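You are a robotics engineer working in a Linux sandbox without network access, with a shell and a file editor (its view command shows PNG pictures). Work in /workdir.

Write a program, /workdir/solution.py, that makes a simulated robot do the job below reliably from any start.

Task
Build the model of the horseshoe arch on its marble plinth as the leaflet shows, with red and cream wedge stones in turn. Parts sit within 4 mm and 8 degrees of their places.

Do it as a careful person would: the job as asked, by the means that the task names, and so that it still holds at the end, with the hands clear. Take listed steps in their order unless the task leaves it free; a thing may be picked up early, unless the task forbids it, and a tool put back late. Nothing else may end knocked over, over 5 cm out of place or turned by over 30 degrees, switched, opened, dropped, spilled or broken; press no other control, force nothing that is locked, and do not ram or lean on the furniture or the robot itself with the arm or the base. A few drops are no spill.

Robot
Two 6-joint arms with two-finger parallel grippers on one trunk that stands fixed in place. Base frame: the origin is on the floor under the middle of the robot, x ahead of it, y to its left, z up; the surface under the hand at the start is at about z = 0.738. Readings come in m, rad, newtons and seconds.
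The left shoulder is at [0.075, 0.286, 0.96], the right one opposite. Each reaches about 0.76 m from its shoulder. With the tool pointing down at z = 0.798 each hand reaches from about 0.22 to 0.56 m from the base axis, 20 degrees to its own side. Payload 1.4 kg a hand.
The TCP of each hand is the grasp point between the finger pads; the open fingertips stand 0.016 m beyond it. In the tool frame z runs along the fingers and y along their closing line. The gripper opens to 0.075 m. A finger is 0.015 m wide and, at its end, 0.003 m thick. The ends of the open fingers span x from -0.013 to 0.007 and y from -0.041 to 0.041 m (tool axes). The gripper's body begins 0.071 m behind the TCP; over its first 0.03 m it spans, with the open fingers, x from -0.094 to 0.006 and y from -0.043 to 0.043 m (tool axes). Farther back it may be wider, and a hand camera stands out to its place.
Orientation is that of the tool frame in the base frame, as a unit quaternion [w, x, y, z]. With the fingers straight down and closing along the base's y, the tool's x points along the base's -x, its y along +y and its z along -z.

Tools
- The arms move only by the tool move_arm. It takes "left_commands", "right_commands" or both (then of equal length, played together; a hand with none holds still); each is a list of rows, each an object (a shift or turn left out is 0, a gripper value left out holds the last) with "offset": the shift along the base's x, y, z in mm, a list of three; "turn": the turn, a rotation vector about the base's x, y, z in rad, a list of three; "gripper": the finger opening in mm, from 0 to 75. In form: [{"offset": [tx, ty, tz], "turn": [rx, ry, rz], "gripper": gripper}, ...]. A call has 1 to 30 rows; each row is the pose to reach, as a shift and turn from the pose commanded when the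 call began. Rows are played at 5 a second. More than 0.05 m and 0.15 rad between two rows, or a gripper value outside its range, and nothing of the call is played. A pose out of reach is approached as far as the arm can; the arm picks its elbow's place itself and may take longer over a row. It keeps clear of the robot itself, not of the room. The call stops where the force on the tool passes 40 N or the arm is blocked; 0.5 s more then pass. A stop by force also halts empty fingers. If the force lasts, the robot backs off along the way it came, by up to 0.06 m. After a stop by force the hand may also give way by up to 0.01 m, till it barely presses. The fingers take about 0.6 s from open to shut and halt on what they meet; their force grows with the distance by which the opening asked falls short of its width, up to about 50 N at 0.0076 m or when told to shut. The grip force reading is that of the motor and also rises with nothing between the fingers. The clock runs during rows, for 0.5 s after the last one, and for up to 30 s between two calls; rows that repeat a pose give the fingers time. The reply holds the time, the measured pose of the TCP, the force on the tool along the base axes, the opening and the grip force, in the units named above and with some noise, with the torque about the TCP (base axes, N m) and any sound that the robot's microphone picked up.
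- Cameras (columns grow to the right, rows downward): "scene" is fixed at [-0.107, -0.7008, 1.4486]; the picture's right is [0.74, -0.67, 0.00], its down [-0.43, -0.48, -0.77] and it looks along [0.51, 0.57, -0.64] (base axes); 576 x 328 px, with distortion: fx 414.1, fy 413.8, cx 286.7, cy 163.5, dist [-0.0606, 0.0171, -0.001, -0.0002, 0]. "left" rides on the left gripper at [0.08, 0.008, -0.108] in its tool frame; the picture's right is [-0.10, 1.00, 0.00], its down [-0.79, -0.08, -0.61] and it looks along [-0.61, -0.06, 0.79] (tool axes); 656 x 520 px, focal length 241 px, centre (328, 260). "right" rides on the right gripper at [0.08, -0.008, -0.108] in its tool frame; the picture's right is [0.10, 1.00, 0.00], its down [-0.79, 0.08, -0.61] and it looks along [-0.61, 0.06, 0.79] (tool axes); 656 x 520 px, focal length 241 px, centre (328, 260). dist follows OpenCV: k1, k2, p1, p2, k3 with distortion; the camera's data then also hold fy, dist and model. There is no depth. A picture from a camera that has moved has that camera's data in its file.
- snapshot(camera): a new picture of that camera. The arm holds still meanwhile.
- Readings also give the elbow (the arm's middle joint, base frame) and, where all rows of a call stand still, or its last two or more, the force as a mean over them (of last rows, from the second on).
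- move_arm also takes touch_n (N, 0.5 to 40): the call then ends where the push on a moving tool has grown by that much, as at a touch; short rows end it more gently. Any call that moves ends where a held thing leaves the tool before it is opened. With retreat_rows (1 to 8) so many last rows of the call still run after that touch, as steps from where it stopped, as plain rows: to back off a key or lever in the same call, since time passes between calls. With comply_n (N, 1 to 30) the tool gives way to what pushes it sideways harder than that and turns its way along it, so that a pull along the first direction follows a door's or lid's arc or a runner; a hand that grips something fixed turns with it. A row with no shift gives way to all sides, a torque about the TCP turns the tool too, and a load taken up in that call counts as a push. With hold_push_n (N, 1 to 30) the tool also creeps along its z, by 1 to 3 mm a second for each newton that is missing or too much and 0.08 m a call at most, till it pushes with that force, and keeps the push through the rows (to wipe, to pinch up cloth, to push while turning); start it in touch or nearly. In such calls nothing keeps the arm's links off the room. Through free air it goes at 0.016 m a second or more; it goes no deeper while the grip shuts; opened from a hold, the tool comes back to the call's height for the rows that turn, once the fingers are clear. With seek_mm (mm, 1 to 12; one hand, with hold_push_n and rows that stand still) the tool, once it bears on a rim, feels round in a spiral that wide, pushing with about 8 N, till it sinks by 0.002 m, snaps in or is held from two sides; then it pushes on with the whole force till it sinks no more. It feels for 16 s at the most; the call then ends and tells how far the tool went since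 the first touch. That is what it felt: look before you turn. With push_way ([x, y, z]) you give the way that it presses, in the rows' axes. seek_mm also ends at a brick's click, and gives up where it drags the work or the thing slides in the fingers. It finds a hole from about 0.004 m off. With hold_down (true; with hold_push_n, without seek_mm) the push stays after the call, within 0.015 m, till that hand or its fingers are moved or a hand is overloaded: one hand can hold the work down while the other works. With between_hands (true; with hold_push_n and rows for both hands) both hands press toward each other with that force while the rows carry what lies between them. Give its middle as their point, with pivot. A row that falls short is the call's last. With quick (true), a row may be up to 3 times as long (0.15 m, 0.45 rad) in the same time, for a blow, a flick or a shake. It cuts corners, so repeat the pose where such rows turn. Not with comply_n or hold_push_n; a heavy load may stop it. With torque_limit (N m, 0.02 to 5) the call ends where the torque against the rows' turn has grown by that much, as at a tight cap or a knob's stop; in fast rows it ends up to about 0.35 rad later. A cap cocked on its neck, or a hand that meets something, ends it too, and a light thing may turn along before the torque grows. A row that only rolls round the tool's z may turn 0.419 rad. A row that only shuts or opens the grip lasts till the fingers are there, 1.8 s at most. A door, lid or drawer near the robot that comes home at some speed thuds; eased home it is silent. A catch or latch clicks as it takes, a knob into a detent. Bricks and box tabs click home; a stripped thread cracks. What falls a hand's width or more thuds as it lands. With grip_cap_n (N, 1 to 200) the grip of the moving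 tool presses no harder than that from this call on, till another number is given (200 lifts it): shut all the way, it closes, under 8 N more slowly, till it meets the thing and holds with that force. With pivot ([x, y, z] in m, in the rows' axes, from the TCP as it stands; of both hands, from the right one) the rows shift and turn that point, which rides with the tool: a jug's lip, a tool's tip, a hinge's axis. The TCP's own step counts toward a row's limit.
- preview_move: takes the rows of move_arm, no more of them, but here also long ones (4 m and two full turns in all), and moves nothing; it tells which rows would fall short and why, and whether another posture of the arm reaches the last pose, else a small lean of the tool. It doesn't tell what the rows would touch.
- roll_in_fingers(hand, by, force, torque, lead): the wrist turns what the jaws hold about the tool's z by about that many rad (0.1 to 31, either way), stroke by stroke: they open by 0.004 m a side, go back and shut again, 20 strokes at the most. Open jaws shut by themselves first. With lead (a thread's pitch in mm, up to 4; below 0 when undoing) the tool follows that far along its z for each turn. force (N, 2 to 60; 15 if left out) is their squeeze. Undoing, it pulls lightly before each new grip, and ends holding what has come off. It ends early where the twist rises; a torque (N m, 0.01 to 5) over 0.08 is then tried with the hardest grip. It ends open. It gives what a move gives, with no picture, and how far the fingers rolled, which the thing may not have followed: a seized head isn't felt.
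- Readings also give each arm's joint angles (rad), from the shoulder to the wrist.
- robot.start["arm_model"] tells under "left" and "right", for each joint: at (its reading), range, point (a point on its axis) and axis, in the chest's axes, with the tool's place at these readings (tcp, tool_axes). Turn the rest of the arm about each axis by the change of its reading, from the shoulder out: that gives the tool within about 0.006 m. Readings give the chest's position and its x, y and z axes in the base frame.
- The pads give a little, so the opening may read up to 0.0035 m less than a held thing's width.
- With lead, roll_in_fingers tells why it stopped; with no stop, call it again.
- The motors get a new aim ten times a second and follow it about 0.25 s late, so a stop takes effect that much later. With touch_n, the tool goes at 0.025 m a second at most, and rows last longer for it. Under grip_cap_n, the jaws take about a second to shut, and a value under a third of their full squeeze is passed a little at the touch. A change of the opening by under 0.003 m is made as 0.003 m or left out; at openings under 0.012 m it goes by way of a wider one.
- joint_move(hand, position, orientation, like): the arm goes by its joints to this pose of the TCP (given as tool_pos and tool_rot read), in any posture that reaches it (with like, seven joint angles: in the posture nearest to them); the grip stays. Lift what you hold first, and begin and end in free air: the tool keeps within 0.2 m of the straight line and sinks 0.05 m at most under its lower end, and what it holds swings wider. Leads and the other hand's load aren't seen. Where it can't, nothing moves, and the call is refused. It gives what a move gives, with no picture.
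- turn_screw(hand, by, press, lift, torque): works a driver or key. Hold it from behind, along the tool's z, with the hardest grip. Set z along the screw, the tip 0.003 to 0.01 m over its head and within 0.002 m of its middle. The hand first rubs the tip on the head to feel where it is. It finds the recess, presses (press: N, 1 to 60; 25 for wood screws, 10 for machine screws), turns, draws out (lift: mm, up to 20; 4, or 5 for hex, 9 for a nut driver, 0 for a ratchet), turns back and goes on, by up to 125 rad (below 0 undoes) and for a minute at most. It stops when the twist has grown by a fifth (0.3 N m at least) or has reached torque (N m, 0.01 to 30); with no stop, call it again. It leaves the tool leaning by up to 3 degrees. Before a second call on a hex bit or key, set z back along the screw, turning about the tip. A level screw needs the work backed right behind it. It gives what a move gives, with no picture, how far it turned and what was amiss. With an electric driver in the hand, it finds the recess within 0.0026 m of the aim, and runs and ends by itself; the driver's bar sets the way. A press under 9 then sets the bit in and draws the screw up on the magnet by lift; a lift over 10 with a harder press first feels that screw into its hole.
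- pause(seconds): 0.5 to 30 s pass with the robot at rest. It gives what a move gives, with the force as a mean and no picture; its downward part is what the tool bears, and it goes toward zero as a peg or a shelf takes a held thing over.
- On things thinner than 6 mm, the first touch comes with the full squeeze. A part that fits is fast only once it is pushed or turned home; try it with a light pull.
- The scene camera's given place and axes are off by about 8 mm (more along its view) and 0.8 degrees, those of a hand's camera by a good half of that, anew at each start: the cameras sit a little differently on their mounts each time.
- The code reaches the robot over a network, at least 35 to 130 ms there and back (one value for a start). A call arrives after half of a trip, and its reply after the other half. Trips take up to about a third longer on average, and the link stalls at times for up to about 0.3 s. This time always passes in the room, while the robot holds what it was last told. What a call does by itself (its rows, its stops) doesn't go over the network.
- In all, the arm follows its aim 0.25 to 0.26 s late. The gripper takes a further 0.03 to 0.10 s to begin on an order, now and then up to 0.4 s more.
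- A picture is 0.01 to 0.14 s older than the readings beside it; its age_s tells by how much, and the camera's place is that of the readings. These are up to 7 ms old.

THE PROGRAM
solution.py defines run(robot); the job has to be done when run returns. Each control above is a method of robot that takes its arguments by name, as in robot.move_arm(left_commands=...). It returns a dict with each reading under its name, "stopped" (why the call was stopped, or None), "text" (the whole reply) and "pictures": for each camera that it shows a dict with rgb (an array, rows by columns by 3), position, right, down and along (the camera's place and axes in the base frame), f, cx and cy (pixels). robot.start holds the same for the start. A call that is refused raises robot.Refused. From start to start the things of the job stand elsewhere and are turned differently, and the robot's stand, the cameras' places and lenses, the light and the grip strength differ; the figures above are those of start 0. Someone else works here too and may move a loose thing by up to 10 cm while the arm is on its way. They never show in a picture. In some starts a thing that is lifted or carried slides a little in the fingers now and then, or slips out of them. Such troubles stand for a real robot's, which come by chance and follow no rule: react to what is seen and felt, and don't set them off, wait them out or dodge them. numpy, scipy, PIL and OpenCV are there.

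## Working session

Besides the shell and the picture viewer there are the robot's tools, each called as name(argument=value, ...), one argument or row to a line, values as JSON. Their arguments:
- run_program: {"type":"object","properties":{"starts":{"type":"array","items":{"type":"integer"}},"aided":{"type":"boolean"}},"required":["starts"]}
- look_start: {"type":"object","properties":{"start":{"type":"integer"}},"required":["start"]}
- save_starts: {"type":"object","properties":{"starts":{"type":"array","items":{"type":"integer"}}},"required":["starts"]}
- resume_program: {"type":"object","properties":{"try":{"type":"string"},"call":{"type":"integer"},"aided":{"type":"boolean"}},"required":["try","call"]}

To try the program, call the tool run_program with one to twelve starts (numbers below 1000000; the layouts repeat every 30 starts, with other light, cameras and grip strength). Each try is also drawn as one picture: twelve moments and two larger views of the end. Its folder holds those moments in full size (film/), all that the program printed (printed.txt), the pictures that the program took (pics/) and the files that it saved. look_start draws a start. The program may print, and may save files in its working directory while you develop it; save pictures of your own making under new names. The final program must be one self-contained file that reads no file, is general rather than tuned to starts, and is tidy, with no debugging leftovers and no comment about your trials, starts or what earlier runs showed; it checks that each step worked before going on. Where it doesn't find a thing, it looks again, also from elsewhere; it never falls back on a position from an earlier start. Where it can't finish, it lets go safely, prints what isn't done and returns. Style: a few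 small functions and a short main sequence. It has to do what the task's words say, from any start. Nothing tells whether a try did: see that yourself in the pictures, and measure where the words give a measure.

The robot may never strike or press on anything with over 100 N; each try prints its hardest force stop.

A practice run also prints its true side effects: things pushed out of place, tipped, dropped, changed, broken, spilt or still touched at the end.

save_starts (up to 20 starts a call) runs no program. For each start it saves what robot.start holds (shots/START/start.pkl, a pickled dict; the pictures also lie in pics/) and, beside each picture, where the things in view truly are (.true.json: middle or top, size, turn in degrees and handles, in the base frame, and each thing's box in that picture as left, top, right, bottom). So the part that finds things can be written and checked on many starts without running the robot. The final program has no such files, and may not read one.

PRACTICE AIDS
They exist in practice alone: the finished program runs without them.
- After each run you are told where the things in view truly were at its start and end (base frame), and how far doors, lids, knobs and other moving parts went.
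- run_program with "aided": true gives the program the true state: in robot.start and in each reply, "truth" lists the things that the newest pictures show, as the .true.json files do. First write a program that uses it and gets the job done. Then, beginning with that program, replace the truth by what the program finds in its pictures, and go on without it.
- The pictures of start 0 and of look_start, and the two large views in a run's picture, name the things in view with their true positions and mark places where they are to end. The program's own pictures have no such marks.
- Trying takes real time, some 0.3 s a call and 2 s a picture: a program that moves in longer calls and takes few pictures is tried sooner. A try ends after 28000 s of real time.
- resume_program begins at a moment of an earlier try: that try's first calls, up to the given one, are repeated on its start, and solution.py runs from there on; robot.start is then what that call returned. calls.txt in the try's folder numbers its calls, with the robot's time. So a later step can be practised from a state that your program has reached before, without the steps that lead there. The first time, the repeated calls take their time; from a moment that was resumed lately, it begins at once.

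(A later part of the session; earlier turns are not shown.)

```bash
cd /workdir/dev; cat src/50_planning.py
```

```text
# ---------------------------------------------------------------- planning

GAPE = 14 * MM  # how much wider than a part the fingers open
HOVER = 0.04
TRANSFER_COST = 3
NEAR_HOME = 0.043  # how far the plinth may be moved and still count as standing where it stood
TRUNK = np.concatenate([skin(box(*extent).reshape(-1, 3), 0.012) for extent in (  # beam, post and shoulders
    ((60, 166), (-432, 432), (780, 877)), ((60, 95), (-25, 25), (877, 1300)),
    ((40, 100), (250, 350), (877, 1025)), ((40, 100), (-350, -250), (877, 1025)))])
HAND_BALLS = np.array([(x, y, -83, 12) for x in (-83, -64, -44, -24, -5) for y in (-40, -20, 0, 20, 40)]
                      + [(x, 0, -73, 3) for x in range(-92, 5, 5)]
                      + [(-44, 0, z, 34) for z in (-115, -145, -175)]
                      + [(x, 0, -124, 12) for x in (0, 20, 40, 60)]
                      + [(86, y, -117, 19) for y in (-20, 0, 20)]) * MM
HAND_CORNERS = np.r_[HAND_BALLS[[0, 4, 20, 24, -3, -1]], grid((5.5, -6), (18, -18), [16], [0]) * MM,
                     grid([-95], (18, -18), [-51], [2]) * MM]
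SIGHT = np.linspace((0.08, 0, -0.108), PINCH, 30)[4:-4]  # the line from the camera to the fingertips


def finger_balls(width, opening):
    """Points (x, y, z, radius) on the fingers in all places from one opening to the other."""
    corners = np.roll(FINGER_SIDE, 1, 0)[:7] * MM
    line = np.concatenate([np.linspace(a, b, int(norm(b - a) / (4 * MM)) + 1, endpoint=False)
                           for a, b in zip(corners, corners[1:])])
    x, z, thick = line[(line[:, 1] > -0.016) | (np.arange(len(line)) % 2 == 0)].T
    layers = np.linspace(width / 2 + 0 * thick, opening / 2 + thick, 3)
    return np.concatenate([np.c_[x, s * y, z, 2 * MM * (z < -0.016)] for y in layers for s in (1, -1)])


def arm_balls(links):
    """Centres and radii of balls round the forearm and the wrist."""
    places = {2: [(-0.03, 0, 0), (-0.06, 0, 0.06), (-0.06, 0, 0.11), (-0.06, 0, 0.16), (-0.06, 0, 0.2)],
              3: [(0, 0, 0), (-0.04, 0, 0.035), (-0.062, 0, WRIST)]}
    centres = np.concatenate([apply(links[:, i], points) for i, points in places.items()], 1)
    return centres, np.full(centres.shape[1], 0.044)


def leeway(q):
    return np.minimum(q - LOWEST, HIGHEST - q).min(-1)


def surface(things):
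    return np.concatenate([TRUNK] + [apply(thing.pose(), thing.kind.shape.skin) for thing in things])


def arm_surface(arm):
    links = arm.links_now()
    centres = np.r_[arm_balls(links[None])[0][0], apply(links[-1], HAND_BALLS[:, :3]), links[:, :3, 3]]
    return (centres[:, None] + 0.05 * unit(RANDOM.normal(size=(60, 3)))).reshape(-1, 3)


class Room:
    """What an arm must not touch: the table, and surfaces given as points."""

    def __init__(self, *surfaces):
        self.tree = cKDTree(np.concatenate(surfaces), leafsize=32)

    def clearance(self, links, balls, enough):
        """For each posture, the gap between the room and the arm with these balls on its tool.

        Where the tool is the only link given, only the hand is checked.
        """
        gap = np.full(len(links), float(enough))
        hand = [HAND_BALLS[-10:], HAND_BALLS[25:-10], HAND_BALLS[:25], balls[::5], balls]
        for group in [None] * (links.shape[1] > 1) + hand:
            for some in np.array_split(np.flatnonzero(gap > 0), len(gap) // 500 + 1):
                centres, radii = arm_balls(links[some]) if group is None else (
                    apply(links[some, -1], group[:, :3]), group[:, 3])
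                distance = self.tree.query(centres, eps=0.03, distance_upper_bound=enough + radii.max())[0]
                height = (centres[..., 2] - TABLE) * np.where(radii > 0, 1, 2.2)  # fingertips may go lower
                gap[some] = np.minimum(gap[some], (np.minimum(distance, height) - radii).min(1))
        return gap.clip(min=0)

    def blinds(self, tools):
        """For each tool pose, whether the room keeps the camera from seeing the fingertips."""
        return np.isfinite(self.tree.query(apply(tools, SIGHT), distance_upper_bound=3 * MM)[0]).any(1)


def route(arm, room, start, goal, balls):
    """Joint postures from start to goal, by way of a raised posture near each, or None."""
    def raised(q):
        T = arm.links(q)[-1]
        inward = unit((arm.socket - T)[:3, 3] * (1, 1, 0))
        shifts = grid([0.03, 0.07, 0.12, 0.18, 0.25, 0.32], [0, 0.12]) @ [Z, inward]
        return [q, *arm.joints_for(moved(T, shifts)).clip(LOWEST + 0.08, HIGHEST - 0.08)]

    def leg(a, b):
        ends = link_poses(arm.side, np.array([a, b]))
        length = norm(ends[0, -1, :3, 3] - ends[1, -1, :3, 3]) + 0.1 * norm(b - a)
        gap = room.clearance(arm.links(np.linspace(a, b, int(length / 0.012) + 2)), balls, 0.035)
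        floor = np.clip(min(gap[0] if a is start else 1, gap[-1] if b is goal else 1) - 1.5 * MM, None, 8 * MM)
        return length * (1 + 25 * np.mean((1 - gap / 0.035) ** 2)) if gap.min() > floor else np.inf

    best = (np.inf, None)
    firsts, lasts = [(leg(start, a), a) for a in raised(start)], [(leg(b, goal), b) for b in raised(goal)]
    for (up, a), (down, b) in sorted(product(firsts, lasts), key=lambda pair: pair[0][0] + pair[1][0]):
        if up + down + 0.2 * norm(b - a) < best[0]:
            best = min(best, (up + leg(a, b) + down, [start, a, b, goal]), key=lambda way: way[0])
    return best[1]


class Station:
    """A pose at which a part is taken or left, with the cost of each arm and grasp there.

    The shifts lead in from free air.  The owner is the part that is taken, or the seat.  A wide
    station is turned against its part, which the fingers turn square as they shut from wide open.
    """

    def __init__(self, kind, T, arms, room, shifts=(HOVER * Z, 0 * Z), cost=0, owner=None, wide=False):
        self.kind, self.pose, self.arms, self.room = kind, T, arms, room
        self.shifts, self.owner, self.wide, self.checked = np.array(shifts), owner, wide, False
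        self.again = self  # the station at which the part is taken after it was left here
        tools = T @ kind.likes @ kind.grasps[:, None]
        usable = tools[..., 2, 2] < -0.2
        if isinstance(owner, Seat):
            usable = (tools[..., 2, 2] < 0.3) & (kind.costs[:, None] < 2)
        usable &= (tools[..., 2, :3] @ HAND_CORNERS[:, :3].T - HAND_CORNERS[:, 3]).min(2) + tools[..., 2, 3] > (
            TABLE + MM - self.shifts[:, 2].min())
        self.costs = np.full((len(arms), *usable.shape), np.inf, np.float32)
        for costs, arm in zip(self.costs, arms):
            q = arm.joints_for(self.path(tools[usable]))
            free, needed = leeway(q).min(0), 0.04 * kind.margins[usable.nonzero()[0]]
            costs[usable] = np.where(free > needed, 2 * np.exp(-free.clip(0) / 0.1), np.inf)
            costs[usable] += (0.7 / q[..., 2].min(0)) ** 4  # a stretched arm is unsteady
            failures = sum(np.exp(-(((tools - failed) * (3, 3, 3, 30)) ** 2).sum((2, 3))) for failed in arm.failures)
            costs += failures * (1 + failures)
        tilt = np.arccos(-tools[..., 2, 2].clip(-1, 1))
        self.costs += cost + TRANSFER_COST / 2 + kind.costs[:, None] + 0.4 * tilt ** 2
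        if isinstance(owner, Thing) and not owner.parent:  # rather than try on, the part is shoved
            self.costs[self.costs > 20] = np.inf

    def path(self, tools):
        return tools + (pose(self.shifts) - np.eye(4))[:, None]

    def check(self):
        """Adds what it costs to come near other things."""
        for (costs, arm), width in product(zip(self.costs, self.arms), set(self.kind.widths)):
            grasp, like = np.nonzero(np.isfinite(costs) & (self.kind.widths == width)[:, None])
            if len(grasp) and not self.checked:
                tools = self.path(self.pose @ self.kind.likes[like] @ self.kind.grasps[grasp])
                q = solve_joints(arm.side, inv(arm.base.pose()) @ tools)
                links = arm.base.pose() @ link_poses(arm.side, q.reshape(-1, 6))
                balls = finger_balls(OPEN, OPEN) if self.wide else finger_balls(width, width + GAPE * bool(width))
                gap = self.room.clearance(links, balls, 12 * MM).reshape(q.shape[:2]).min(0)
                spare = gap / MM - 1.3 - 1.2 * self.kind.margins[grasp]
                costs[grasp, like] += np.where(spare > 0, 2.5 * (1 - gap / (12 * MM)) ** 3 + np.exp(-spare), np.inf)
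                if isinstance(self.owner, Seat) and not self.kind.round:
                    costs[grasp, like] += 1.5 * self.room.blinds(links[-len(grasp):, -1])
        self.checked = True
        return self

    def hold(self, choice):
        """The arm, the tool's pose in the part's frame, and the width, for a choice of grasp."""
        arm, grasp = np.unravel_index(choice, self.costs.shape[:2])
        like = self.kind.likes[self.costs[arm, grasp].argmin()]
        return self.arms[arm], like @ self.kind.grasps[grasp], self.kind.widths[grasp]

    def blame(self, choice):
        """Makes later plans avoid this choice of grasp here."""
        arm, grasp, _ = self.hold(choice)
        arm.failures.append(self.pose @ grasp)


def cheapest_chain(layers):
    """The cheapest way through one station of each layer, as cost, stations and grasps."""
    def leave_and_take(station):
        return station.costs.min(2).ravel(), station.again.costs.min(2).ravel()

    if not all(layers):
        return np.inf, [], []
    tables = {id(layer): np.array([leave_and_take(station) for station in layer]) for layer in layers}
    while True:
        total, trail = np.zeros(len(layers[0])), []
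        for before, after in zip(layers, layers[1:]):
            taken = total[:, None] + tables[id(before)][:, 1]
            left = taken.min(0) + tables[id(after)][:, 0]
            total = left.min(1)
            trail.append((taken.argmin(0), left.argmin(1)))
        if np.isinf(total.min()):
            return np.inf, [], []
        picks, choices = [total.argmin()], []
        for origin, choice in reversed(trail):
            choices.insert(0, choice[picks[0]])
            picks.insert(0, origin[choices[0]])
        if all(layer[i].checked for layer, i in zip(layers, picks)):
            return total.min(), [layer[i] for layer, i in zip(layers, picks)], choices
        for layer, i in zip(layers, picks):
            if not layer[i].checked:
                layer[i].check().again.check()
                tables[id(layer)][i] = leave_and_take(layer[i])


def floor_space(world):
    """A function that tells how much free table there is round points, where the things were laid out."""
    taken = cKDTree(np.concatenate([surface(world.standing()), *world.reserved])[::3, :2])
    return lambda points: np.minimum(taken.query(points[:, :2])[0], world.inside(points) + 0.045)


def free_spots(world, space):
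    """Roomy places on the table that do not lie behind the plinth."""
    cells = world.cells[::3, ::3].reshape(-1, 3) * (1, 1, 0)
    x, y, _ = (cells - world.plinth.middle()).T
    room, spots = space(cells) * (x < np.abs(y) - 0.18), []
    while len(spots) < 20 and room.max() > 0.04:
        spots.append(cells[room.argmax()])
        room[norm(cells - spots[-1], axis=1) < 0.06] = 0
    return spots


def stops_for(world, arms, kind, rests, tips=(), gap=0.5 * MM):
    """Stations at which a part can be let go on the table: in these resting poses, or tipped from the first."""
    room, space, stops = Room(surface(world.standing())), floor_space(world), []
    ways = [(rest, rest) for rest in rests]
    ways += [(kind.resting(-(pose(turn=tip * Y) @ rests[0])[2, :3]), rests[0]) for tip in tips]
    for (rank, spot), (i, (left, rest)) in product(enumerate(free_spots(world, space)), enumerate(ways)):
        cost = min(i, 1) + 0.02 * rank + np.exp((np.min(world.ground, 0)[0] - spot[0]) / 0.04)
        for T in pose(spot) @ spins(Z, 1 if kind.round and abs(left[2, 2]) > 0.99 else 12):
            if space(apply(T @ left, kind.shape.skin[::5])).min() > 0.014:
                stops.append(Station(kind, T @ left, arms, room, (HOVER * Z, gap * Z), cost))
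                if gap > MM or left is not rest:
                    stops[-1].again = Station(kind, T @ rest, arms, room, cost=cost)
    return stops


def sources_for(arms, part, others, shift=0 * Z):
    """Stations at which a part can be taken from the table among these surfaces: square on, or else askew."""
    T, middle, stations = moved(part.pose(), shift), part.middle() + shift, []
    askew = [turn for turn in span(0.6, 0.15) if turn and not part.kind.round]
    for turns, leans, bearable in (([0], [0], 4.5), (askew, [0], 8), ([0], (-1, 1), 8), (askew, (-1, 1), 0)):
        room = turns and Room(others, *[apply(T, part.kind.shape.skin)] * any(turns))
        stations += [Station(part.kind, pose(middle, 0.035 * lean * Y) @ pose(turn=turn * Z) @ pose(-middle) @ T,
                             arms, room, cost=abs(lean) + bool(turn) + 6 * abs(turn), owner=part, wide=bool(turn))
                     for turn, lean in product(turns, leans)]
        if any(station.check().costs.min() < bearable for station in stations):
            break
    return stations


def source_in_hand(arms, part):
    """The station of a part that a hand holds already."""
    kind = part.kind.held_by(inv(part.relative()), part.parent.width)
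    station = Station(kind, part.pose(), arms, None, owner=part)
    station.costs[:], station.checked = np.inf, True
    station.costs[arms.index(part.parent), -1] = 0
    return station


def plan_transfer(world, arms, parts, seats):
    """The stations and grasps by which one of the parts gets to a seat, or with no seats aside."""
    sources, axes = [], world.plinth.pose()[:3, :3].T
    for part in parts:
        others = surface(world.standing(part))
        if part.parent in arms:
            sources.append(source_in_hand(arms, part))
        elif part.parent:
            sources += [Station(part.kind, part.pose(), arms, Room(others), (shifts - shifts[-1]) @ axes, owner=part)
                        for shifts, _ in part.seat.ways[:1]]
        else:
            sources += sources_for(arms, part, others)
    kind, room = sources[0].kind, Room(surface(t for t in world.standing() if not t.parent or t not in parts))
    goals = [Station(kind, world.plinth.pose() @ seat.local, arms, room, shifts @ axes, cost, seat)
             for seat in seats for shifts, cost in seat.ways]
    best = cheapest_chain([sources, goals])
    usual = kind.rests[:2 if parts[0].kind in STONES else 1]
    tips = () if kind.round or parts[0].kind is TYMPANUM else (0.25, -0.25)
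    for ways in ((usual,), (kind.rests[:kind.steady] if world.upset else usual, tips), (usual, (), 4 * MM)):
        stops = []
        for count in (1, 2, 3) if any(np.isfinite(source.costs.min()) for source in sources) else ():
            if best[0] > (count + 1.5) * TRANSFER_COST:
                stops = stops or stops_for(world, arms, kind, *ways)
                layers = [sources] + [stops] * count + [goals] * bool(seats)
                best = min(best, cheapest_chain(layers), key=lambda plan: plan[0])
        if best[1]:
            break
    return best[1:]


def cost_to_take(arms, part, others, shift=0 * Z):
    return min(station.check().costs.min() for station in sources_for(arms, part, others, shift))


def plan_shove(world, arms, part):
    """A station beside a part or over its far edge, and the shift by which shut fingers bring it within grasp."""
    others, body = surface(world.standing(part)), apply(part.pose(), part.kind.shape.skin)
    under, best = np.r_[part.middle()[:2], body[:, 2].min()], (np.inf, None, None)
    low_and_far = np.ptp(body[:, 2]) < 0.04 and min(norm(arm.socket[:2, 3] - under[:2]) for arm in arms) > 0.63
    room, beside, body = Room(others), Room(others, body), body[body[:, 2] > under[2] + 5 * MM]
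    gap = min(room.tree.query(body)[0].min(), 4 * MM) - MM
    for length, way in product((0.03, 0.06, 0.1, 0.14), spins(Z, 16)[:, :3, 0]):
        inside = world.inside(under + np.outer((0, length), way))
        if 60 * length > best[0] or inside[1] < min(inside[0], 0) or room.tree.query(
                np.linspace(body, body + length * way, 12)[:, ::4])[0].min() < gap:
            continue
        cost, shift = 60 * length + cost_to_take(arms, part, others, 0.8 * length * way), (length + 0.008) * way
        brow = body[(body @ (Z - way) - np.abs((body - under) @ np.cross(way, Z))).argmax()]
        holds = [(BESIDE, under + (((body - under) @ way).min() - 0.013) * way)]
        holds += [(BROW, brow - beyond * way) for beyond in (9 * MM, 4 * MM) if low_and_far]
        for rank, (kind, place) in enumerate(holds) if cost < best[0] else ():
            station = Station(kind, pose(place), arms, beside, cost=rank ** 2)
            if kind is BROW:  # the fingers have to slant down over the edge
                station.costs[:, (kind.likes @ kind.grasps[:, None])[..., :3, 2] @ (way + Z) > -1.25] = np.inf
            if cost + station.check().costs.min() - 4 < best[0]:
                path = (shift / 2, shift, shift + HOVER * Z)
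                station.costs += Station(kind, pose(place), arms, room, path).check().costs
                best = min(best, (cost + station.costs.min() - 6, station, shift), key=lambda plan: plan[0])
    return best[1:]


def blockers(world, arms, part):
    """Loose parts that have to go before this one can be taken."""
    staying = [thing for thing in world.standing() if thing not in world.loose()]
    going = []
    if np.isfinite(cost_to_take(arms, part, surface(staying))):
        for other in sorted(world.loose(), key=lambda other: -norm(other.middle() - part.middle()))[:-1]:
            far = norm(other.middle() - part.middle()) > 0.3
            free = far or np.isfinite(cost_to_take(arms, part, surface(staying + [other])))
            (staying if free else going).append(other)
    return going


def free_grasps(steps):
    """For each seat from the springers on, the tool poses that the model itself leaves free."""
    ground = pose((1, 0, TABLE))
    built, result = [apply(ground, PLINTH.shape.skin)], []
    for step in steps:
        room = Room(*built)
        for seat in step:
            kind = seat.kind
            built.append(apply(ground @ seat.local, kind.shape.skin))
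            if not kind.round:
                tools = (seat.local @ kind.likes @ kind.grasps[kind.costs < 1.2, None]).reshape(-1, 4, 4)
                tools = tools + (pose(seat.ways[-1][0]) - np.eye(4))[:, None]
                balls = finger_balls(kind.widths[0], kind.widths[0] + GAPE)
                gap = room.clearance(ground @ tools[-1, :, None], balls, 4 * MM)
                result.append(tools[0, (gap > 3 * MM) & (tools[0, :, 2, 2] < 0.3)])
    return result


def sweep(start, goal):
    """Points of the table that the plinth passes over between two poses."""
    slab = PLINTH.shape.skin[PLINTH.shape.skin[:, 2] < 2 * MM][::3]
    return np.linspace(apply(start, slab), apply(goal, slab), 5)[1:].reshape(-1, 3)


def plan_stand(world, arms, home, grasps):
    """A pose in which the arms reach all seats of the plinth, or None if it may stay.

    It is near the plinth's home unless the model cannot be built there.
    """
    def awkwardness(T):
        return sum(8 / (0.1 + sum((leeway(arm.joints_for(T @ tools)) > 0.07).sum() for arm in arms)) ** 1.5
                   for tools in grasps)

    stands = [(moved(home, (x, y, 0), turn * Z), abs(turn) + 5 * abs(y))
              for x, y, turn in grid(span(0.042, 0.0105)[:5], span(0.042, 0.021), span(0.36, 0.06))
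              if np.hypot(x, y) < NEAR_HOME]
    stands += [(home @ pose(-y * Y), 8 + 20 * y) for y in np.arange(0.06, 0.18, 0.01)
               if world.inside(apply(home, [-y * Y]))[0] > 0]
    now, leaflet = world.plinth.pose(), cKDTree(surface([world.leaflet])[:, :2])
    best = (awkwardness(now) - 1.5, None)
    for T, cost in stands:
        if cost < best[0] and leaflet.query(sweep(now, T)[:, :2])[0].min() > 0.008:
            cost += awkwardness(T) + 0.4 * len(in_the_way(world, sweep(now, T)))
            best = min(best, (cost, T), key=lambda stand: stand[0])
    return best[1]


def in_the_way(world, points):
    tree = cKDTree(points[:, :2])
    return [part for part in world.loose()
            if tree.query(apply(part.pose(), part.kind.shape.corners)[:, :2])[0].min() < 0.012]


def viewpoint(world, arms, point, used, ideal=None):
    """An arm and a tool pose that show the point, not from where it was looked at before.

    The camera comes near the ideal place; with none it looks down from a forearm's length.
    """
    room, best = Room(surface(world.standing())), (np.inf, None, None)
    for arm in arms:
        turn, radius, z = grid(span(0.9, 0.15), np.arange(0.14, 0.56, 0.04), (1, 1.05, 1.1, 1.15)).T
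        outward = pose(turn=np.outer(turn, Z))[:, :3, :3] @ unit((point - arm.socket[:3, 3]) * (1, 1, 0))
        eyes = arm.socket[:3, 3] * (1, 1, 0) + outward * radius[:, None] + np.outer(z, Z)
        rays = unit(point - eyes)
        right = unit(np.cross(Z + outward * 0.7, rays))
        cameras = pose(eyes)
        cameras[:, :3, :3] = np.stack([right, np.cross(rays, right), rays], 2)
        tools = cameras @ pose(turn=-0.36 * X) @ inv(arm.mount)
        q = arm.joints_for(tools)
        costs = 0.08 * norm(q - arm.q, axis=1) + (3 * np.abs(norm(point - eyes, axis=1) - 0.36) + rays[:, 2]
                                                  if ideal is None else 6 * norm(eyes - ideal, axis=1))
        for eye in used:
            costs += np.exp(-(norm(eyes - eye, axis=1) / 0.13) ** 2)
        safe = (tools[:, 2, 3] > 0.92) if world.leaflet else (tools[:, 2, 3] > 1.03) & (radius < 0.31)
        costs[~safe | (leeway(q) < 0.1) | (stretch(q - 0.1) > 0) | (eyes[:, 0] < 0.18)] = np.inf
        for i in np.argsort(costs):
            if costs[i] < best[0] and not world.hidden(point, eyes[i]) and room.clearance(
                    arm.links(q[i])[None], finger_balls(OPEN, OPEN), 0.05) >= 0.05:
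                best = (costs[i], arm, tools[i])
    return best[1:]
```

```bash
cd /workdir/dev; cat src/60_acting.py | head -400
```

```text
# ---------------------------------------------------------------- moving an arm

GRIP_FORCE, MOST_DRAG = 25, 20
DITHER = np.array([10, 12, -13, 11, 10, 10]) * 1e-3  # joint swings that just overcome the friction
SLIDES = (3, 0.3, 7, 4, 6, 4), (8, 0.5, 8, 40, 200, 40)  # how a part may sink, or also turn, between the pads


class Arm(ArmModel):
    """Moves an arm to true poses."""

    def __init__(self, robot, world, hand):
        super().__init__(world.belief, hand, robot.start)
        self.robot, self.world, self.other = robot, world, None
        self.command, self.goal = tool_pose(robot.start, hand), self.pose()
        self.stopped_at = None  # the joint angles at a stop, after which the command is in doubt
        self.load, self.parked = None, False
        self.borne = []  # the forces on the tool that the commands make up for
        self.failures = []  # tool poses at which a step did not work
        self.rest = self.socket @ pose(turn=self.side * Z) @ pose((0.25, 0, 0.07), -0.2 * Y) @ POINTING_DOWN

    def send(self, poses, opening=None, **options):
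        """Commands poses as they are read; gives the pose reached and why the robot stopped."""
        grip = {} if opening is None else {"gripper": float(min(opening / MM, 75))}
        self.anchor()
        rows = [{"offset": (shift / MM).tolist(), "turn": turn.tolist(), **grip}
                for shift, turn in zip(*step_to(self.command, poses))]
        try:
            reply = self.robot.move_arm(**{self.hand + "_commands": rows}, **options)
        except self.robot.Refused as refusal:
            return self.command, f"a move was refused: {refusal}"
        self.command, self.parked = poses[-1], False
        return tool_pose(reply, self.hand), self.note(reply)

    def note(self, reply):
        """Takes in the readings after a move; gives why it was cut short, if it was."""
        self.read(tool_pose(reply, self.hand))
        self.width = reply[self.hand + "_width"]
        stop = reply["stopped"] or "a pose was out of reach" * ("out of reach" in reply["text"])
        for arm in (self, self.other) if stop else ():
            arm.command, arm.stopped_at = tool_pose(reply, arm.hand), list(reply[arm.hand + "_joint angles"])
        return stop

    def anchor(self):
        """After a stop, names the pose from which the robot is to count its rows."""
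        if self.stopped_at:
            turn = np.roll(Rotation.from_matrix(self.command[:3, :3]).as_quat(), 1)
            with suppress(self.robot.Refused):
                reply = self.robot.joint_move(hand=self.hand, position=self.command[:3, 3].tolist(),
                                              orientation=turn.tolist(), like=self.stopped_at)
                self.stopped_at = None
                self.note(reply)

    def play(self, poses, opening=None, **options):
        """Like send, for any number of poses; raises a Setback if the arm is held up or loses its load."""
        for first in range(0, len(poses), 30):
            reached, stop = self.send(poses[first:first + 30], opening, **options)
            shift, turn = step_to(self.command, reached)
            if norm(shift) > 0.05 + sum(7 * MM * norm(force) for _, _, force in self.borne):
                share = np.linspace(0.1, 1, 10)[:, None]
                stop = self.send(moved(self.command, share * shift, share * turn))[1] or "the arm fell short"
            if self.load and (self.width < 12 * MM or "left the tool" in stop):
                part, self.load, self.borne, self.goal = self.load, None, [], self.pose()
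                self.open(part.kind.widths[0] + GAPE)
                self.world.lose([part], "slipped out of the fingers")
            if stop:
                self.goal = self.pose()
                raise Setback(stop)

    def posture(self, T):
        """The joint angles to command for true tool poses that lie close together."""
        q = self.joints_for(T)
        middle = q.reshape(-1, 6).mean(0)
        return q - sag(self.side, middle) - joint_torques(self.side, middle, self.borne) / STIFFNESS

    def follow(self, postures, goal, opening=None):
        self.goal = goal
        limited = postures.clip(LOWEST * (1, 1, 0, 1, 1, 1), HIGHEST)
        self.play(self.socket @ link_poses(self.side, limited)[:, -1], opening)

    def glide(self, T, step=0.008, dither=0.45, settle=0.0):
        """Moves straight to T.  Dither on the way and fading dither at the end unstick the joints."""
        shift, turn = step_to(self.goal, T)
        count = int(max(norm(shift) / step, norm(turn) / 0.06)) + 1
        fading = np.linspace(settle, 0, int(12 * settle) + 1)
        share = np.r_[np.arange(1, count + 1) / count, np.ones(len(fading))][:, None]
        swing = np.r_[np.full(count, dither), fading] * (-1) ** np.arange(len(share))
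        self.follow(self.posture(moved(self.goal, share * shift, share * turn)) + np.outer(swing, DITHER), T)

    def feel_to(self, T, step):
        """Glides to T in short legs; stops and gives False where something holds the tool back."""
        start, (shift, turn) = self.goal, step_to(self.goal, T)
        legs = int(norm(shift) / 0.016) + 1
        for leg in range(1, legs + 1):
            self.glide(moved(start, shift * leg / legs, turn * leg / legs), step, settle=0.5 * (leg == legs))
            if norm(step_to(self.goal, self.pose())[0]) > 0.011:
                return False
        return True

    def strain(self, T, force):
        """Moves to a pose close by while it takes up this force on the fingertips."""
        self.borne = [(6, PINCH, force)]
        first, last = self.commanded(), self.posture(T)
        count = 2 + int(np.abs(last - first).max() / 0.06)
        self.follow(np.linspace(first, last, 2 * count + 1)[1:] + np.outer((0.45, -0.45) * count, DITHER), T)

    def draw(self, shift, press=0):
        """Moves by a level shift, taking up the drag by degrees, then slackens; gives how far the tool has come."""
        start, goal, way, come, drag = self.pose(), self.goal, unit(shift), 0 * Z, 0
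        try:
            self.strain(goal, press * Z)
            while (shift - come) @ way > 3 * MM and drag < MOST_DRAG:
                self.strain(moved(goal, min(come @ way + 0.012, norm(shift)) * way), press * Z - drag * way)
                come = step_to(start, self.pose())[0] * (1, 1, 0)
                drag += max(150 * (step_to(goal, self.goal)[0] - come) @ way, -0.5)
        finally:
            self.strain(moved(goal, come), 0 * Z)
        return come

    def commanded(self):
        return solve_joints(self.side, inv(self.socket) @ self.command)

    def travel(self, T, room, opening=None):
        """Moves to T round whatever is in the way, and slowly where it comes near."""
        balls = finger_balls(self.width, opening or self.width)[::3]
        if self.load:
            points = self.load.kind.shape.skin
            points = apply(self.load.relative(), points[::len(points) // 60])
            balls = np.r_[balls, np.c_[points, np.zeros(len(points))]]
        way = route(self, room, self.commanded(), self.posture(T), balls)
        if way is None:
            raise Setback("there is no free way for the arm")
        fine = np.concatenate([np.linspace(a, b, 50) for a, b in zip(way, way[1:])])
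        links = self.links(fine)
        strides = room.clearance(links[1:], balls, 0.05).clip(min=0.006) * 0.8
        shifts, turns = (norm(step, axis=1) for step in step_to(links[:-1, -1], links[1:, -1]))
        rows = np.r_[0, np.max([shifts / strides, turns / 0.13, np.abs(np.diff(fine, axis=0)).max(1) / 0.17], 0).cumsum()]
        count = int(rows[-1]) + 3
        speed = np.minimum(np.arange(1, count + 1), np.arange(count, 0, -1)).clip(max=3)
        times = speed.cumsum() / speed.sum() * rows[-1]
        self.follow(np.transpose([np.interp(times, rows, joint) for joint in fine.T]), T, opening)

    def open(self, opening):
        if abs(self.width - min(opening, OPEN)) > 3 * MM:
            self.play(np.array([self.command]), opening)

    def shut(self):
        self.play(np.array([self.command] * 3), 0, grip_cap_n=GRIP_FORCE)

    def release(self):
        """Gives the load's weight over to what it rests on, and opens."""
        self.borne = []
        self.glide(self.goal, dither=0)
        self.load = None
        self.send(np.array([self.command]), self.width + GAPE)


# ---------------------------------------------------------------- looking, taking and leaving

class Hands:
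    """What both arms can do, with the help of their cameras."""

    def __init__(self, robot):
        self.robot, self.world, self.steps = robot, World(), building_steps()
        self.arms = [Arm(robot, self.world, hand) for hand in SIDES]
        self.arms[0].other, self.arms[1].other = self.arms[::-1]
        self.seats = [seat for step in self.steps for seat in step]
        self.looks = []
        self.unchecked = False  # whether a hand has been at the arch since it was last inspected

    def travel(self, arm, T, opening=None):
        if T is not arm.rest:
            self.park(arm.other)
        arm.travel(T, Room(surface(self.world.standing()), arm_surface(arm.other)), opening)

    def park(self, arm):
        if not arm.parked:
            self.travel(arm, arm.rest)
            arm.parked = True

    def look(self, arm):
        view = self.world.observe(arm, self.robot.snapshot(camera=arm.hand)["pictures"][arm.hand])
        if arm.load:
            self.world.belief.loosen(arm.load.slot, (0.15, 0.03, 0.15, 1, 1 if arm.load.kind.round else 4, 1))
            self.world.realign(view, arm.load, *SLIDES)
        return view

    def look_at(self, point, arms=None, ideal=None):
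        used = [eye for target, eye in self.looks if norm(target - point) < 0.08]
        arm, T = viewpoint(self.world, arms or self.arms, point, used, ideal)
        self.looks.append((point, (T @ arm.mount)[:3, 3] if arm else point))
        if arm:
            self.travel(arm, T)
            return self.look(arm)

    def look_for_plinth(self):
        for _ in range(4):
            if self.look_at(self.world.plinth.pose()[:3, 3]) and self.world.plinth.shows():
                break

    def part_in(self, seat):
        return next((part for part in self.world.parts if part.seat is seat), None)

    def arch(self):
        """The seated parts that can still be knocked out of place."""
        seats = self.seats[8:] if self.part_in(self.seats[8]) else self.steps[3]
        return [part for part in map(self.part_in, seats) if part]

    def guides(self, seat):
        """The parts that a part has to be fitted into on its way to the seat."""
        return list(map(self.part_in, {TYMPANUM: self.steps[3], RED: self.steps[4], CREAM: self.steps[4]}.get(seat.kind, [])))

    def target_of(self, seat, shift=0 * Z):
        """A seat's pose in the plinth's frame: the panel enters where the springers are, the stones follow the panel."""
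        guides = [part.relative() for part in self.guides(seat)]
        if seat.kind is TYMPANUM and shift[2] > 0.01:
            right, left = (apply(T, -0.02 * X)[1] for T in guides)
            return moved(seat.local, (right + left) / 2 * Y, (right - left) / 0.104 * Z)
        return guides[0] @ inv(self.seats[8].local) @ seat.local if seat.kind in STONES else seat.local

    def measure(self, view, part, seat):
        """Takes a part to be on the seat, and fits it from there; gives whether it shows."""
        home = self.target_of(seat)
        part.attach(self.world.plinth, home, seat.doubts[0], home)
        part.seat = seat
        if view:
            self.world.realign(view, part, *seat.doubts[1:])
        return bool(view) and part.shows() and (part.kind is not RED or has_colour(view, view.redness, RED, part.pose()))

    def inspect(self, parts, arms=None):
        """Measures seated parts from the front.  It takes two views to call one out of place, three to call it lost."""
        doubted, astray, absent = list(parts), [part for part in parts if part.astray], []
        for attempt in range(4):
            arms = arms if arms and not attempt else [arm for arm in self.arms if not arm.load]
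            view = doubted and self.look_at(np.mean([part.middle() for part in doubted], 0), arms,
                                            apply(self.world.plinth.pose(), (0, -0.25, 0.27)))
            if view and not attempt and not self.world.model_shows():
                self.look_for_plinth()
                continue
            for part in doubted[:] if view else ():
                if not self.measure(view, part, part.seat):
                    absent += [part] * (part.share > 0.3)
                elif part.in_place() or part in astray:
                    doubted.remove(part)
                    part.astray = not part.in_place()
                else:
                    astray.append(part)
        self.unchecked = any(part in astray and not part.astray for part in doubted)
        gone = [part for part in doubted if absent.count(part) > 2 and not any(
            other.seat.rests_on(part.seat) for other in parts if other not in doubted)]
        if gone:
            self.world.lose(gone, "is not on its seat")

    def steer(self, arm, target, tolerance):
        """Brings the tool to target(), which every picture tells better."""
        for grace in (0, 1, 2, 2):
            if leeway(arm.joints_for(target())) < -0.03:
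                break
            arm.glide(target(), 0.006, settle=1)
            self.look(arm)
            shift, turn = step_to(arm.pose(), target())
            if np.hypot(norm(shift * (1, 1, 0.6)), 0.04 * norm(turn)) < tolerance + grace * MM:
                return
        raise Setback("the hand does not get to its place")

    def pick(self, station, choice):
        arm, grasp, width = station.hold(choice)
        part, planned = station.owner, station.owner.pose()
        square, opening = inv(planned) @ station.pose, OPEN if station.wide else width + GAPE

        def target(shift=0 * Z):
            if part not in self.world.parts or not part.kind.near(planned, part.pose(), 0.006, 0.12):
                raise Setback(f"the {part.kind.name} is not where it was")
            upright = part.kind.round and abs(planned[2, 2]) > 0.9
            return moved((moved(planned, (part.pose() - planned)[:3, 3]) if upright else part.pose()) @ square @ grasp, shift)

        self.travel(arm, target(station.shifts[0]), opening)
        view = self.look(arm)
        if part.seat:
            self.unchecked, part.astray = True, part.astray and not part.amiss()
            if part.amiss():
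                raise Setback(f"the {part.kind.name} does not show where it was")
        elif part in self.world.parts and not part.shows():
            self.world.realign(view, part, 10 * ON_TABLE)
            if part.amiss():
                self.world.lose([part], "does not show where it was")
        way_out = [target(shift) for shift in station.shifts[-2::-1]]
        try:
            arm.glide(way_out[-1], settle=0.6)
            self.steer(arm, target, (1.1 if part.kind is FOOT else 1.8) * MM)
            held = inv(arm.pose()) @ target() @ inv(grasp)
            arm.shut()
            if not -5 * MM < arm.width - width < (25 if station.wide else 4) * MM:
                arm.open(opening)
                self.world.lose([part], "was not between the fingers")
            shift, turn = step_to(inv(grasp), held)
            doubt = (3, 1, 3, 150, 50, 150) if station.wide else (0.7, 0.3, 0.7, 12, 7 if part.kind.round else 20, 12)
            plumb = pose(PINCH, np.arctan2(arm.goal[2, 0], arm.goal[2, 2]) * Y)
            part.attach(arm, moved(inv(grasp), shift * (1, 0, 1), turn * Y), doubt, plumb)
            arm.load, part.seat, part.astray, part.picks = part, None, False, part.picks + 1
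            arm.borne = [(6, apply(part.relative(), part.kind.shape.middle), -part.kind.weight * Z)]
            way_out = [moved(arm.goal, shift) for shift in station.shifts[-2::-1]]
        finally:
            for T in way_out:
                arm.glide(T)
        self.look(arm)

    def place(self, station, choice):
        """Brings the held part to a seat or to a stop on the table, and lets go once it is there."""
        arm, grasp, _ = station.hold(choice)
        part, seat, plinth = arm.load, station.owner, self.world.plinth
        part.local = part.local @ inv(grasp @ part.relative())  # the same pose, as the plan sees it

        def target(shift):
            goal = plinth.pose() @ self.target_of(seat, shift) if seat else station.pose
            if seat and not part.kind.near(plinth.pose() @ seat.local, station.pose, 0.008, 0.1):
                raise Setback("the plinth was moved")
            if seat and part.amiss() or not part.kind.near(part.relative(), inv(grasp), 0.005, 0.2):
                raise Setback(f"the {part.kind.name} slid in the fingers")
            return moved(goal, shift) @ inv(part.relative())

        self.travel(arm, target(station.shifts[0]))
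        view = self.look(arm)
        if seat and not self.world.model_shows():
            self.look_for_plinth()
            raise Setback("the model does not show where it was")
        for guide in self.guides(seat) if seat else ():
            if not self.measure(view, guide, guide.seat):
                self.measure(None, guide, guide.seat)
            elif not guide.in_place():
                self.inspect([guide])
                raise Setback(f"the {guide.kind.name} seems to have moved")
        way_out = [target(shift) for shift in station.shifts[-2::-1]]
        try:
            if seat:
                self.unchecked = True
                self.insert(arm, station, target)
            else:
                arm.glide(target(station.shifts[-1]), 0.005, settle=0.5)
            arm.release()
            part.attach(None, station.again.pose, 1.5 * ON_TABLE)
            part.judged_from = np.inf
            if seat:
                self.measure(None, part, seat)
        finally:
            for T in way_out:
                arm.glide(T)
        view = self.look(arm)
        if seat and not (part.kind.round and self.measure(view, part, seat) and part.in_place()):
            self.inspect([part] if part.kind.round else self.arch(), [arm])

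    def insert(self, arm, station, target):
        """Takes the held part onto its rod or into its groove; where it does not enter, aims anew."""
        seat, (aim, home) = station.owner, station.shifts[1:]
        way, deep = unit(aim - home), norm(aim - home) > 0.02
        entered, slack = (aim - 0.013 * way, 3.5 * MM) if deep else (home, seat.slack)
        for attempt, aside in enumerate(np.outer((0, 0, 1, -1, 2, -2, 0), self.world.plinth.pose()[:3, 1] * MM)):
            self.steer(arm, lambda: target(aim + aside), 1.3 * MM)
            wedged = 2.5 * MM * (attempt == 6 and seat.kind in STONES)  # a wedged stone settles once it is free
            if self.advance_to(arm, target, entered + aside, way, slack + wedged):
                if not deep or self.advance_to(arm, target, home, way, seat.slack):
                    return
                depth = step_to(arm.pose(), target(entered))[0] @ way
                if depth > 6 * MM and seat.kind is not TYMPANUM:  # cocked on its rod, it slides on once it is free
                    return arm.glide(target(entered - depth * way))
                break
        raise Setback(f"the {station.kind.name} did not go in")

    def advance_to(self, arm, target, shift, way, slack):
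        """Moves in against the way, gently; gives whether the part got to the shift."""
        stride = 5 * MM if arm.load.kind is TYMPANUM else 1.5 * MM  # a lingering panel would turn the springers
        for beyond in (0, 1 * MM, 2 * MM):
            T = target(shift - beyond * way)
            free = arm.feel_to(T, max(stride, norm(step_to(arm.goal, T)[0]) / 30))
            self.look(arm)
            short = step_to(target(shift) @ pose(PINCH), arm.pose() @ pose(PINCH))[0]
            if short @ way < slack and norm(short) < slack + 3 * MM:
                return True
            if not free or short @ way > 5 * MM and beyond:
                break
        return False

    def carry(self, parts, seats):
        """Does the next pick or place that brings one of the parts to a seat, or else aside."""
        stations, choices = plan_transfer(self.world, self.arms, parts, seats)
        if stations:
            part = stations[0].owner
            held = part.parent in self.arms
            if held and part.picks > 3:  # the plans for this part go round in circles
                stations[1].blame(choices[0])
            try:
                (self.place if held else self.pick)(stations[held], choices[0])
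            except Setback:
                stations[held].blame(choices[0])
                raise
        return bool(stations)

    def set_aside(self, part, depth=3):
        """Moves a part to a free spot, and before it whatever keeps the hand from it."""
        if part.parent in self.arms or self.carry([part], []):
            return self.carry([part], [])
```

```bash
cd /workdir/dev; cat src/60_acting.py | tail -n +401
```

```text
        return depth and not part.seat and self.make_room(part, depth - 1)

    def make_room(self, part, depth=3):
        others = blockers(self.world, self.arms, part)
        arm = min(self.arms, key=lambda arm: norm(arm.socket[:3, 3] - part.middle()))
        lane = part.middle() + np.outer(np.linspace(0, 0.25, 50), unit(arm.socket[:3, 3] - part.middle()))
        self.world.reserved += [lane + 0.03 * Y, lane - 0.03 * Y] * bool(others)
        return any(self.set_aside(other, depth) for other in others)

    def shove(self, part):
        """Moves a part that cannot be taken where it lies over the table, with shut fingers."""
        station, shift = plan_shove(self.world, self.arms, part)
        if not station:
            return False
        choice = station.costs.min(2).argmin()
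        arm, grasp, _ = station.hold(choice)
        station.blame(choice)  # should it be needed again, another way is tried
        planned, beside = part.pose(), moved(station.pose @ grasp, -part.middle())
        self.travel(arm, moved(beside, part.middle() + station.shifts[0]), 1 * MM)
        self.look(arm)
        if part not in self.world.parts or not part.kind.near(planned, part.pose(), 0.008, 0.12):
            raise Setback(f"the {part.kind.name} is not where it was")
        try:
            self.steer(arm, lambda: moved(beside, part.middle()), 2 * MM)
            come = arm.draw(shift, (1.5 + 1.5 * part.kind.weight) * (station.kind is BROW))
            arm.glide(moved(arm.goal, -0.008 * unit(shift) * (station.kind is BESIDE)))
        finally:
            arm.glide(moved(arm.goal, station.shifts[0]))
        part.attach(None, moved(part.pose(), come), 0)
        self.world.lose([part], "had to be shoved")

    def free(self, part):
        """Does what it can for a part for which there is no way to its seat."""
        if self.make_room(part):
            return True
        if not part.seat and np.isinf(cost_to_take(self.arms, part, surface(self.world.standing(part)))):
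            return self.shove(part)
        return part.picks < 8 and self.set_aside(part)

    def push_home(self, part):
        """Pushes a low stone that stands out back against the panel, with shut fingers."""
        part.pushes += 1
        home = self.world.plinth.pose() @ self.target_of(part.seat)
        out = home[:3, 2] * (1, 1, 0)
        others = Room(surface(self.world.standing(part)))
        station = Station(OUTER_FACE, home, self.arms, others, (0.025 * out, 0 * out)).check()
        if np.isinf(station.costs.min()):
            return False
        choice = station.costs.min(2).argmin()
        arm, grasp, _ = station.hold(choice)
        station.blame(choice)  # should it be needed again, another way is tried

        def target(gap):
            return moved(self.world.plinth.pose() @ self.target_of(part.seat) @ grasp, gap * out)

        self.travel(arm, moved(target(0.03), 0.01 * Z), 1 * MM)
        self.look(arm)
        self.steer(arm, lambda: target(0.015), 1.5 * MM)
        self.unchecked, part.astray = True, False
        try:
            arm.glide(target(-2 * MM * part.pushes), 1 * MM, settle=0.5)
        finally:
            arm.glide(target(0.03))
        self.inspect(self.arch(), [arm])
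        return True

    def pull_rod(self, x, shift):
        """Takes the rod at x low down and draws it by the shift, and the plinth with it."""
        world = self.world

        def rod():
            return world.plinth.pose() @ pose(x * X)

        station = Station(ROD, rod(), self.arms, Room(surface(world.standing())), (0.1 * Z, 0 * Z)).check()
        station.costs += Station(ROD, moved(rod(), shift), self.arms, Room(surface(world.loose() + [world.leaflet])),
                                 (0.1 * Z, 0 * Z)).check().costs
        if np.isinf(station.costs.min()):
            return False
        arm, grasp, width = station.hold(station.costs.min(2).argmin())
        self.travel(arm, moved(rod() @ grasp, (ROD_TOP * MM + 0.03 - grasp[2, 3]) * Z), width + GAPE)
        above = arm.goal
        self.look(arm)
        if not PLINTH.near(station.pose, rod(), 0.008, 0.1):
            raise Setback("the plinth was moved")
        try:
            self.steer(arm, lambda: rod() @ grasp, 2.5 * MM)
            arm.shut()
            shift = arm.draw(shift)
        finally:
            arm.open(width + GAPE)
            arm.glide(moved(arm.goal, (above - arm.goal)[2, 3] * Z))
        world.note_drag(x, shift)
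        self.look(arm)
        return True


# ---------------------------------------------------------------- the job

SIGHTS = [(x, y, 0.025) for x, y in ((-0.13, -0.38), (-0.13, 0.38), (0.15, -0.4), (0.15, 0.4), (-0.19, 0), (0.12, 0),
                                     (0, -0.62), (0, 0.62))] + [(0, 0, 0.2)]  # as shifts from the plinth


class Builder(Hands):
    def __init__(self, robot):
        super().__init__(robot)
        self.home = self.stand = None  # the plinth's pose at first, and when its reach was last checked
        self.next_stand = None

    def survey(self):
        """Finds the plinth and the leaflet, and learns both arms' errors from them."""
        world = self.world
        for arm in self.arms:
            arm.open(OPEN)
        for y in (0.01, -0.01, -0.35, 0.35, -0.15, 0.15, -0.55, 0.55) * 2:
            if not world.plinth:
                self.look_at(np.array([0.5, y, TABLE]), [self.arms[y < 0]])
        if not world.plinth:
            raise Setback("the plinth was not found")
        for arm in sorted(self.arms, key=lambda arm: arm.parked):
            for i, (x, y) in enumerate([(0, 0), (0, 0), (0, 0), (0.2, 0), (0.2, -0.15), (0.2, 0.15)] * 2):
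                if i < 3 or arm.rough() or not world.leaflet:
                    self.look_at(world.plinth.middle() + (x, y, 0), [arm])
        if not world.leaflet:
            raise Setback("the leaflet, which the arms have to avoid, was not found")

    def find_seated(self, view):
        """Notes lost parts that have come to lie on an open seat, rightly or not."""
        world = self.world
        for seat in self.open_seats() if world.upset else ():
            there = [part for part in world.loose(seat.kind)
                     if seat.kind.near(part.pose(), world.plinth.pose() @ seat.local, 0.01, 0.3)]
            if not self.part_in(seat) and (there or seat.kind in world.missing()):
                part = there[0] if there else Thing(world.belief, seat.kind, seat.local, 0)
                if self.measure(view, part, seat) and part.share > 0.5 or there:
                    world.parts += [part] * (not there)
                    self.inspect([part])
                else:
                    world.belief.release(part.slot)
                    if seat.kind in STONES and part.share > 0.5:
                        world.find_in_groove(view, seat)

    def search(self):
        """Looks round until every part is accounted for, or the table and the model have been seen twice."""
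        world, tried = self.world, []
        askew = world.plinth.pose() @ pose(turn=RANDOM.normal(np.pi / 2, 0.1) * Z)
        sights = [*(askew[:3, 3] + SIGHTS), *apply(askew, SIGHTS)]
        while world.missing() and sights:
            unsure = [part for part in world.loose() if not part.confirmed()
                      and part.kind in world.missing() and tried.count(part) < 2]
            if unsure:
                hand = min(self.arms, key=lambda arm: arm.parked).pose()[:3, 3]
                tried.append(min(unsure, key=lambda part: norm(part.middle() - hand)))
            self.find_seated(self.look_at(tried[-1].middle() if unsure else (world.lost_at or sights).pop(0)))
            world.upset |= len(sights) <= len(SIGHTS)
            self.unchecked = True  # a falling part may have hit the arch
        for part in world.loose():
            if not part.confirmed():
                world.forget(part)
        world.lost_at.clear()
        world.expected = {kind: min(count, sum(part.kind is kind for part in world.parts))
                          for kind, count in STOCK.items()}
        world.ground = world.ground or [*apply(world.plinth.pose(), PLINTH.shape.pieces[0])[:, :2],
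                                        *(part.middle()[:2] for part in world.parts)]

    def draw_plinth_near(self):
        """If a seat is out of reach, draws the plinth nearer by its rods."""
        world = self.world
        if self.home is None:
            self.home = world.plinth.pose()
        if self.next_stand is None:
            self.next_stand = plan_stand(world, self.arms, self.home, free_grasps(self.steps))
        if self.next_stand is not None:
            world.reserved = [sweep(world.plinth.pose(), self.next_stand)]
            for part in in_the_way(world, world.reserved[0]):
                self.set_aside(part)
            for _ in range(14):
                shifts = {x: apply(self.next_stand - world.plinth.pose(), x * X) for x in (ROD_X * MM, -ROD_X * MM)}
                x = max(shifts, key=lambda x: norm(shifts[x]))
                length = min(norm(shifts[x]), 0.035) + 3 * MM  # the arm's give takes up the last bit
                if length < 0.01 or not self.pull_rod(x, length * unit(shifts[x])):
                    break
        world.reserved, self.next_stand = [], None

    def fetch_shut_in(self):
        """Brings out the parts that are out of reach, or that the growing model would keep the hands from."""
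        world = self.world
        for part in world.loose():
            last = max(i for i, seat in enumerate(self.seats) if seat.kind is part.kind)
            model = [apply(world.plinth.pose() @ seat.local, seat.kind.shape.skin) for seat in self.seats[:last]]
            bare = surface([world.plinth, world.leaflet])
            cost = part in world.parts and cost_to_take(self.arms, part, bare)
            if np.isinf(cost):
                self.shove(part)
            elif cost and cost_to_take(self.arms, part, np.concatenate([bare, *model])) > cost + 2:
                self.set_aside(part)

    def prepare(self):
        """Makes sure that all parts are known and, each time the plinth stands anew, within reach."""
        world = self.world
        if not world.leaflet:
            self.survey()
        self.search()
        if self.stand is None or not PLINTH.near(self.stand, world.plinth.pose(), 0.01, 0.1):
            self.draw_plinth_near()
            self.fetch_shut_in()
            self.stand = world.plinth.pose()

    def sits(self, seat):
        part = self.part_in(seat)
        return bool(part) and not part.astray

    def open_seats(self):
        """The seats that the first unfinished step still has to fill."""
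        return next(filter(None, ([seat for seat in step if not self.sits(seat)] for step in self.steps)), [])

    def mend(self, seats):
        """Pushes back a low stone, or takes off what was built on top of a seat that needs work."""
        if any(part and part.stands_out() and self.push_home(part) for part in map(self.part_in, seats)):
            return True
        step = next(i for i, step in enumerate(self.steps) if seats[0] in step)
        above = [part for later in self.steps[step + 1:] for part in map(self.part_in, later) if part]
        return bool(above) and self.set_aside(above[-1])

    def supply(self, kind):
        """The loose parts of a kind; one that has fallen onto the plinth goes first."""
        parts = self.world.loose(kind)
        if not parts:
            self.world.expected, self.world.upset = dict(STOCK), True
            raise Setback(f"a {kind.name} was not found")
        return [part for part in parts if apply(part.pose(), kind.shape.corners)[:, 2].min() > TABLE + 0.01] or parts

    def advance(self):
        """Does one more move toward the finished model; gives False when none is left to do."""
        self.looks.clear()
        held = [arm.load for arm in self.arms if arm.load]
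        if not held:
            self.prepare()
        if self.unchecked:
            self.inspect(self.arch())
        for arm in sorted(self.arms, key=lambda arm: arm.parked):
            if not self.open_seats():
                self.inspect(self.arch(), [arm])
        seats = self.open_seats()
        if not held and (not seats or self.mend(seats)):
            return bool(seats)
        parts = held or [part for part in map(self.part_in, seats) if part][:1] or self.supply(seats[0].kind)
        seats = [seat for seat in seats if self.part_in(seat) in (None, *parts) and seat.kind is parts[0].kind]
        if seats and not (held and held[0].amiss()) and self.carry(parts, seats):
            return True
        return self.set_aside(held[0]) if held else any(self.free(part) for part in parts)

    def let_go(self):
        """Puts down what a hand still holds; gives False when there is no more to do."""
        return any(self.set_aside(arm.load) for arm in self.arms if arm.load)

    def clear_hands(self):
        for arm in self.arms:
            self.park(arm)

    def undone(self):
        return [seat.kind.name for seat in self.seats if not self.sits(seat)]

    def report(self):
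        away = 0 if self.home is None else PLINTH.offset(self.home, self.world.plinth.pose())[0]
        if away > 0.05:
            print(f"The plinth stays {100 * away:.0f} cm from where it stood; pushing it back would loosen the arch.")
        print("Not in place: " + ", ".join(self.undone()) if self.undone() else "The arch is built.")

    def persist(self, move, patience):
        """Repeats a move until it has no more to do, or has gone wrong too often at one stage of the model."""
        stages = []
        for _ in range(200):
            try:
                if not move():
                    return
            except Setback as setback:
                print("Setback:", setback)
                stages.append(len(self.undone()))
                if stages.count(stages[-1]) > patience:
                    return


def run(robot):
    builder = Builder(robot)
    builder.persist(builder.advance, 12)
    builder.persist(builder.let_go, 3)
    builder.persist(builder.clear_hands, 1)
    builder.report()
```

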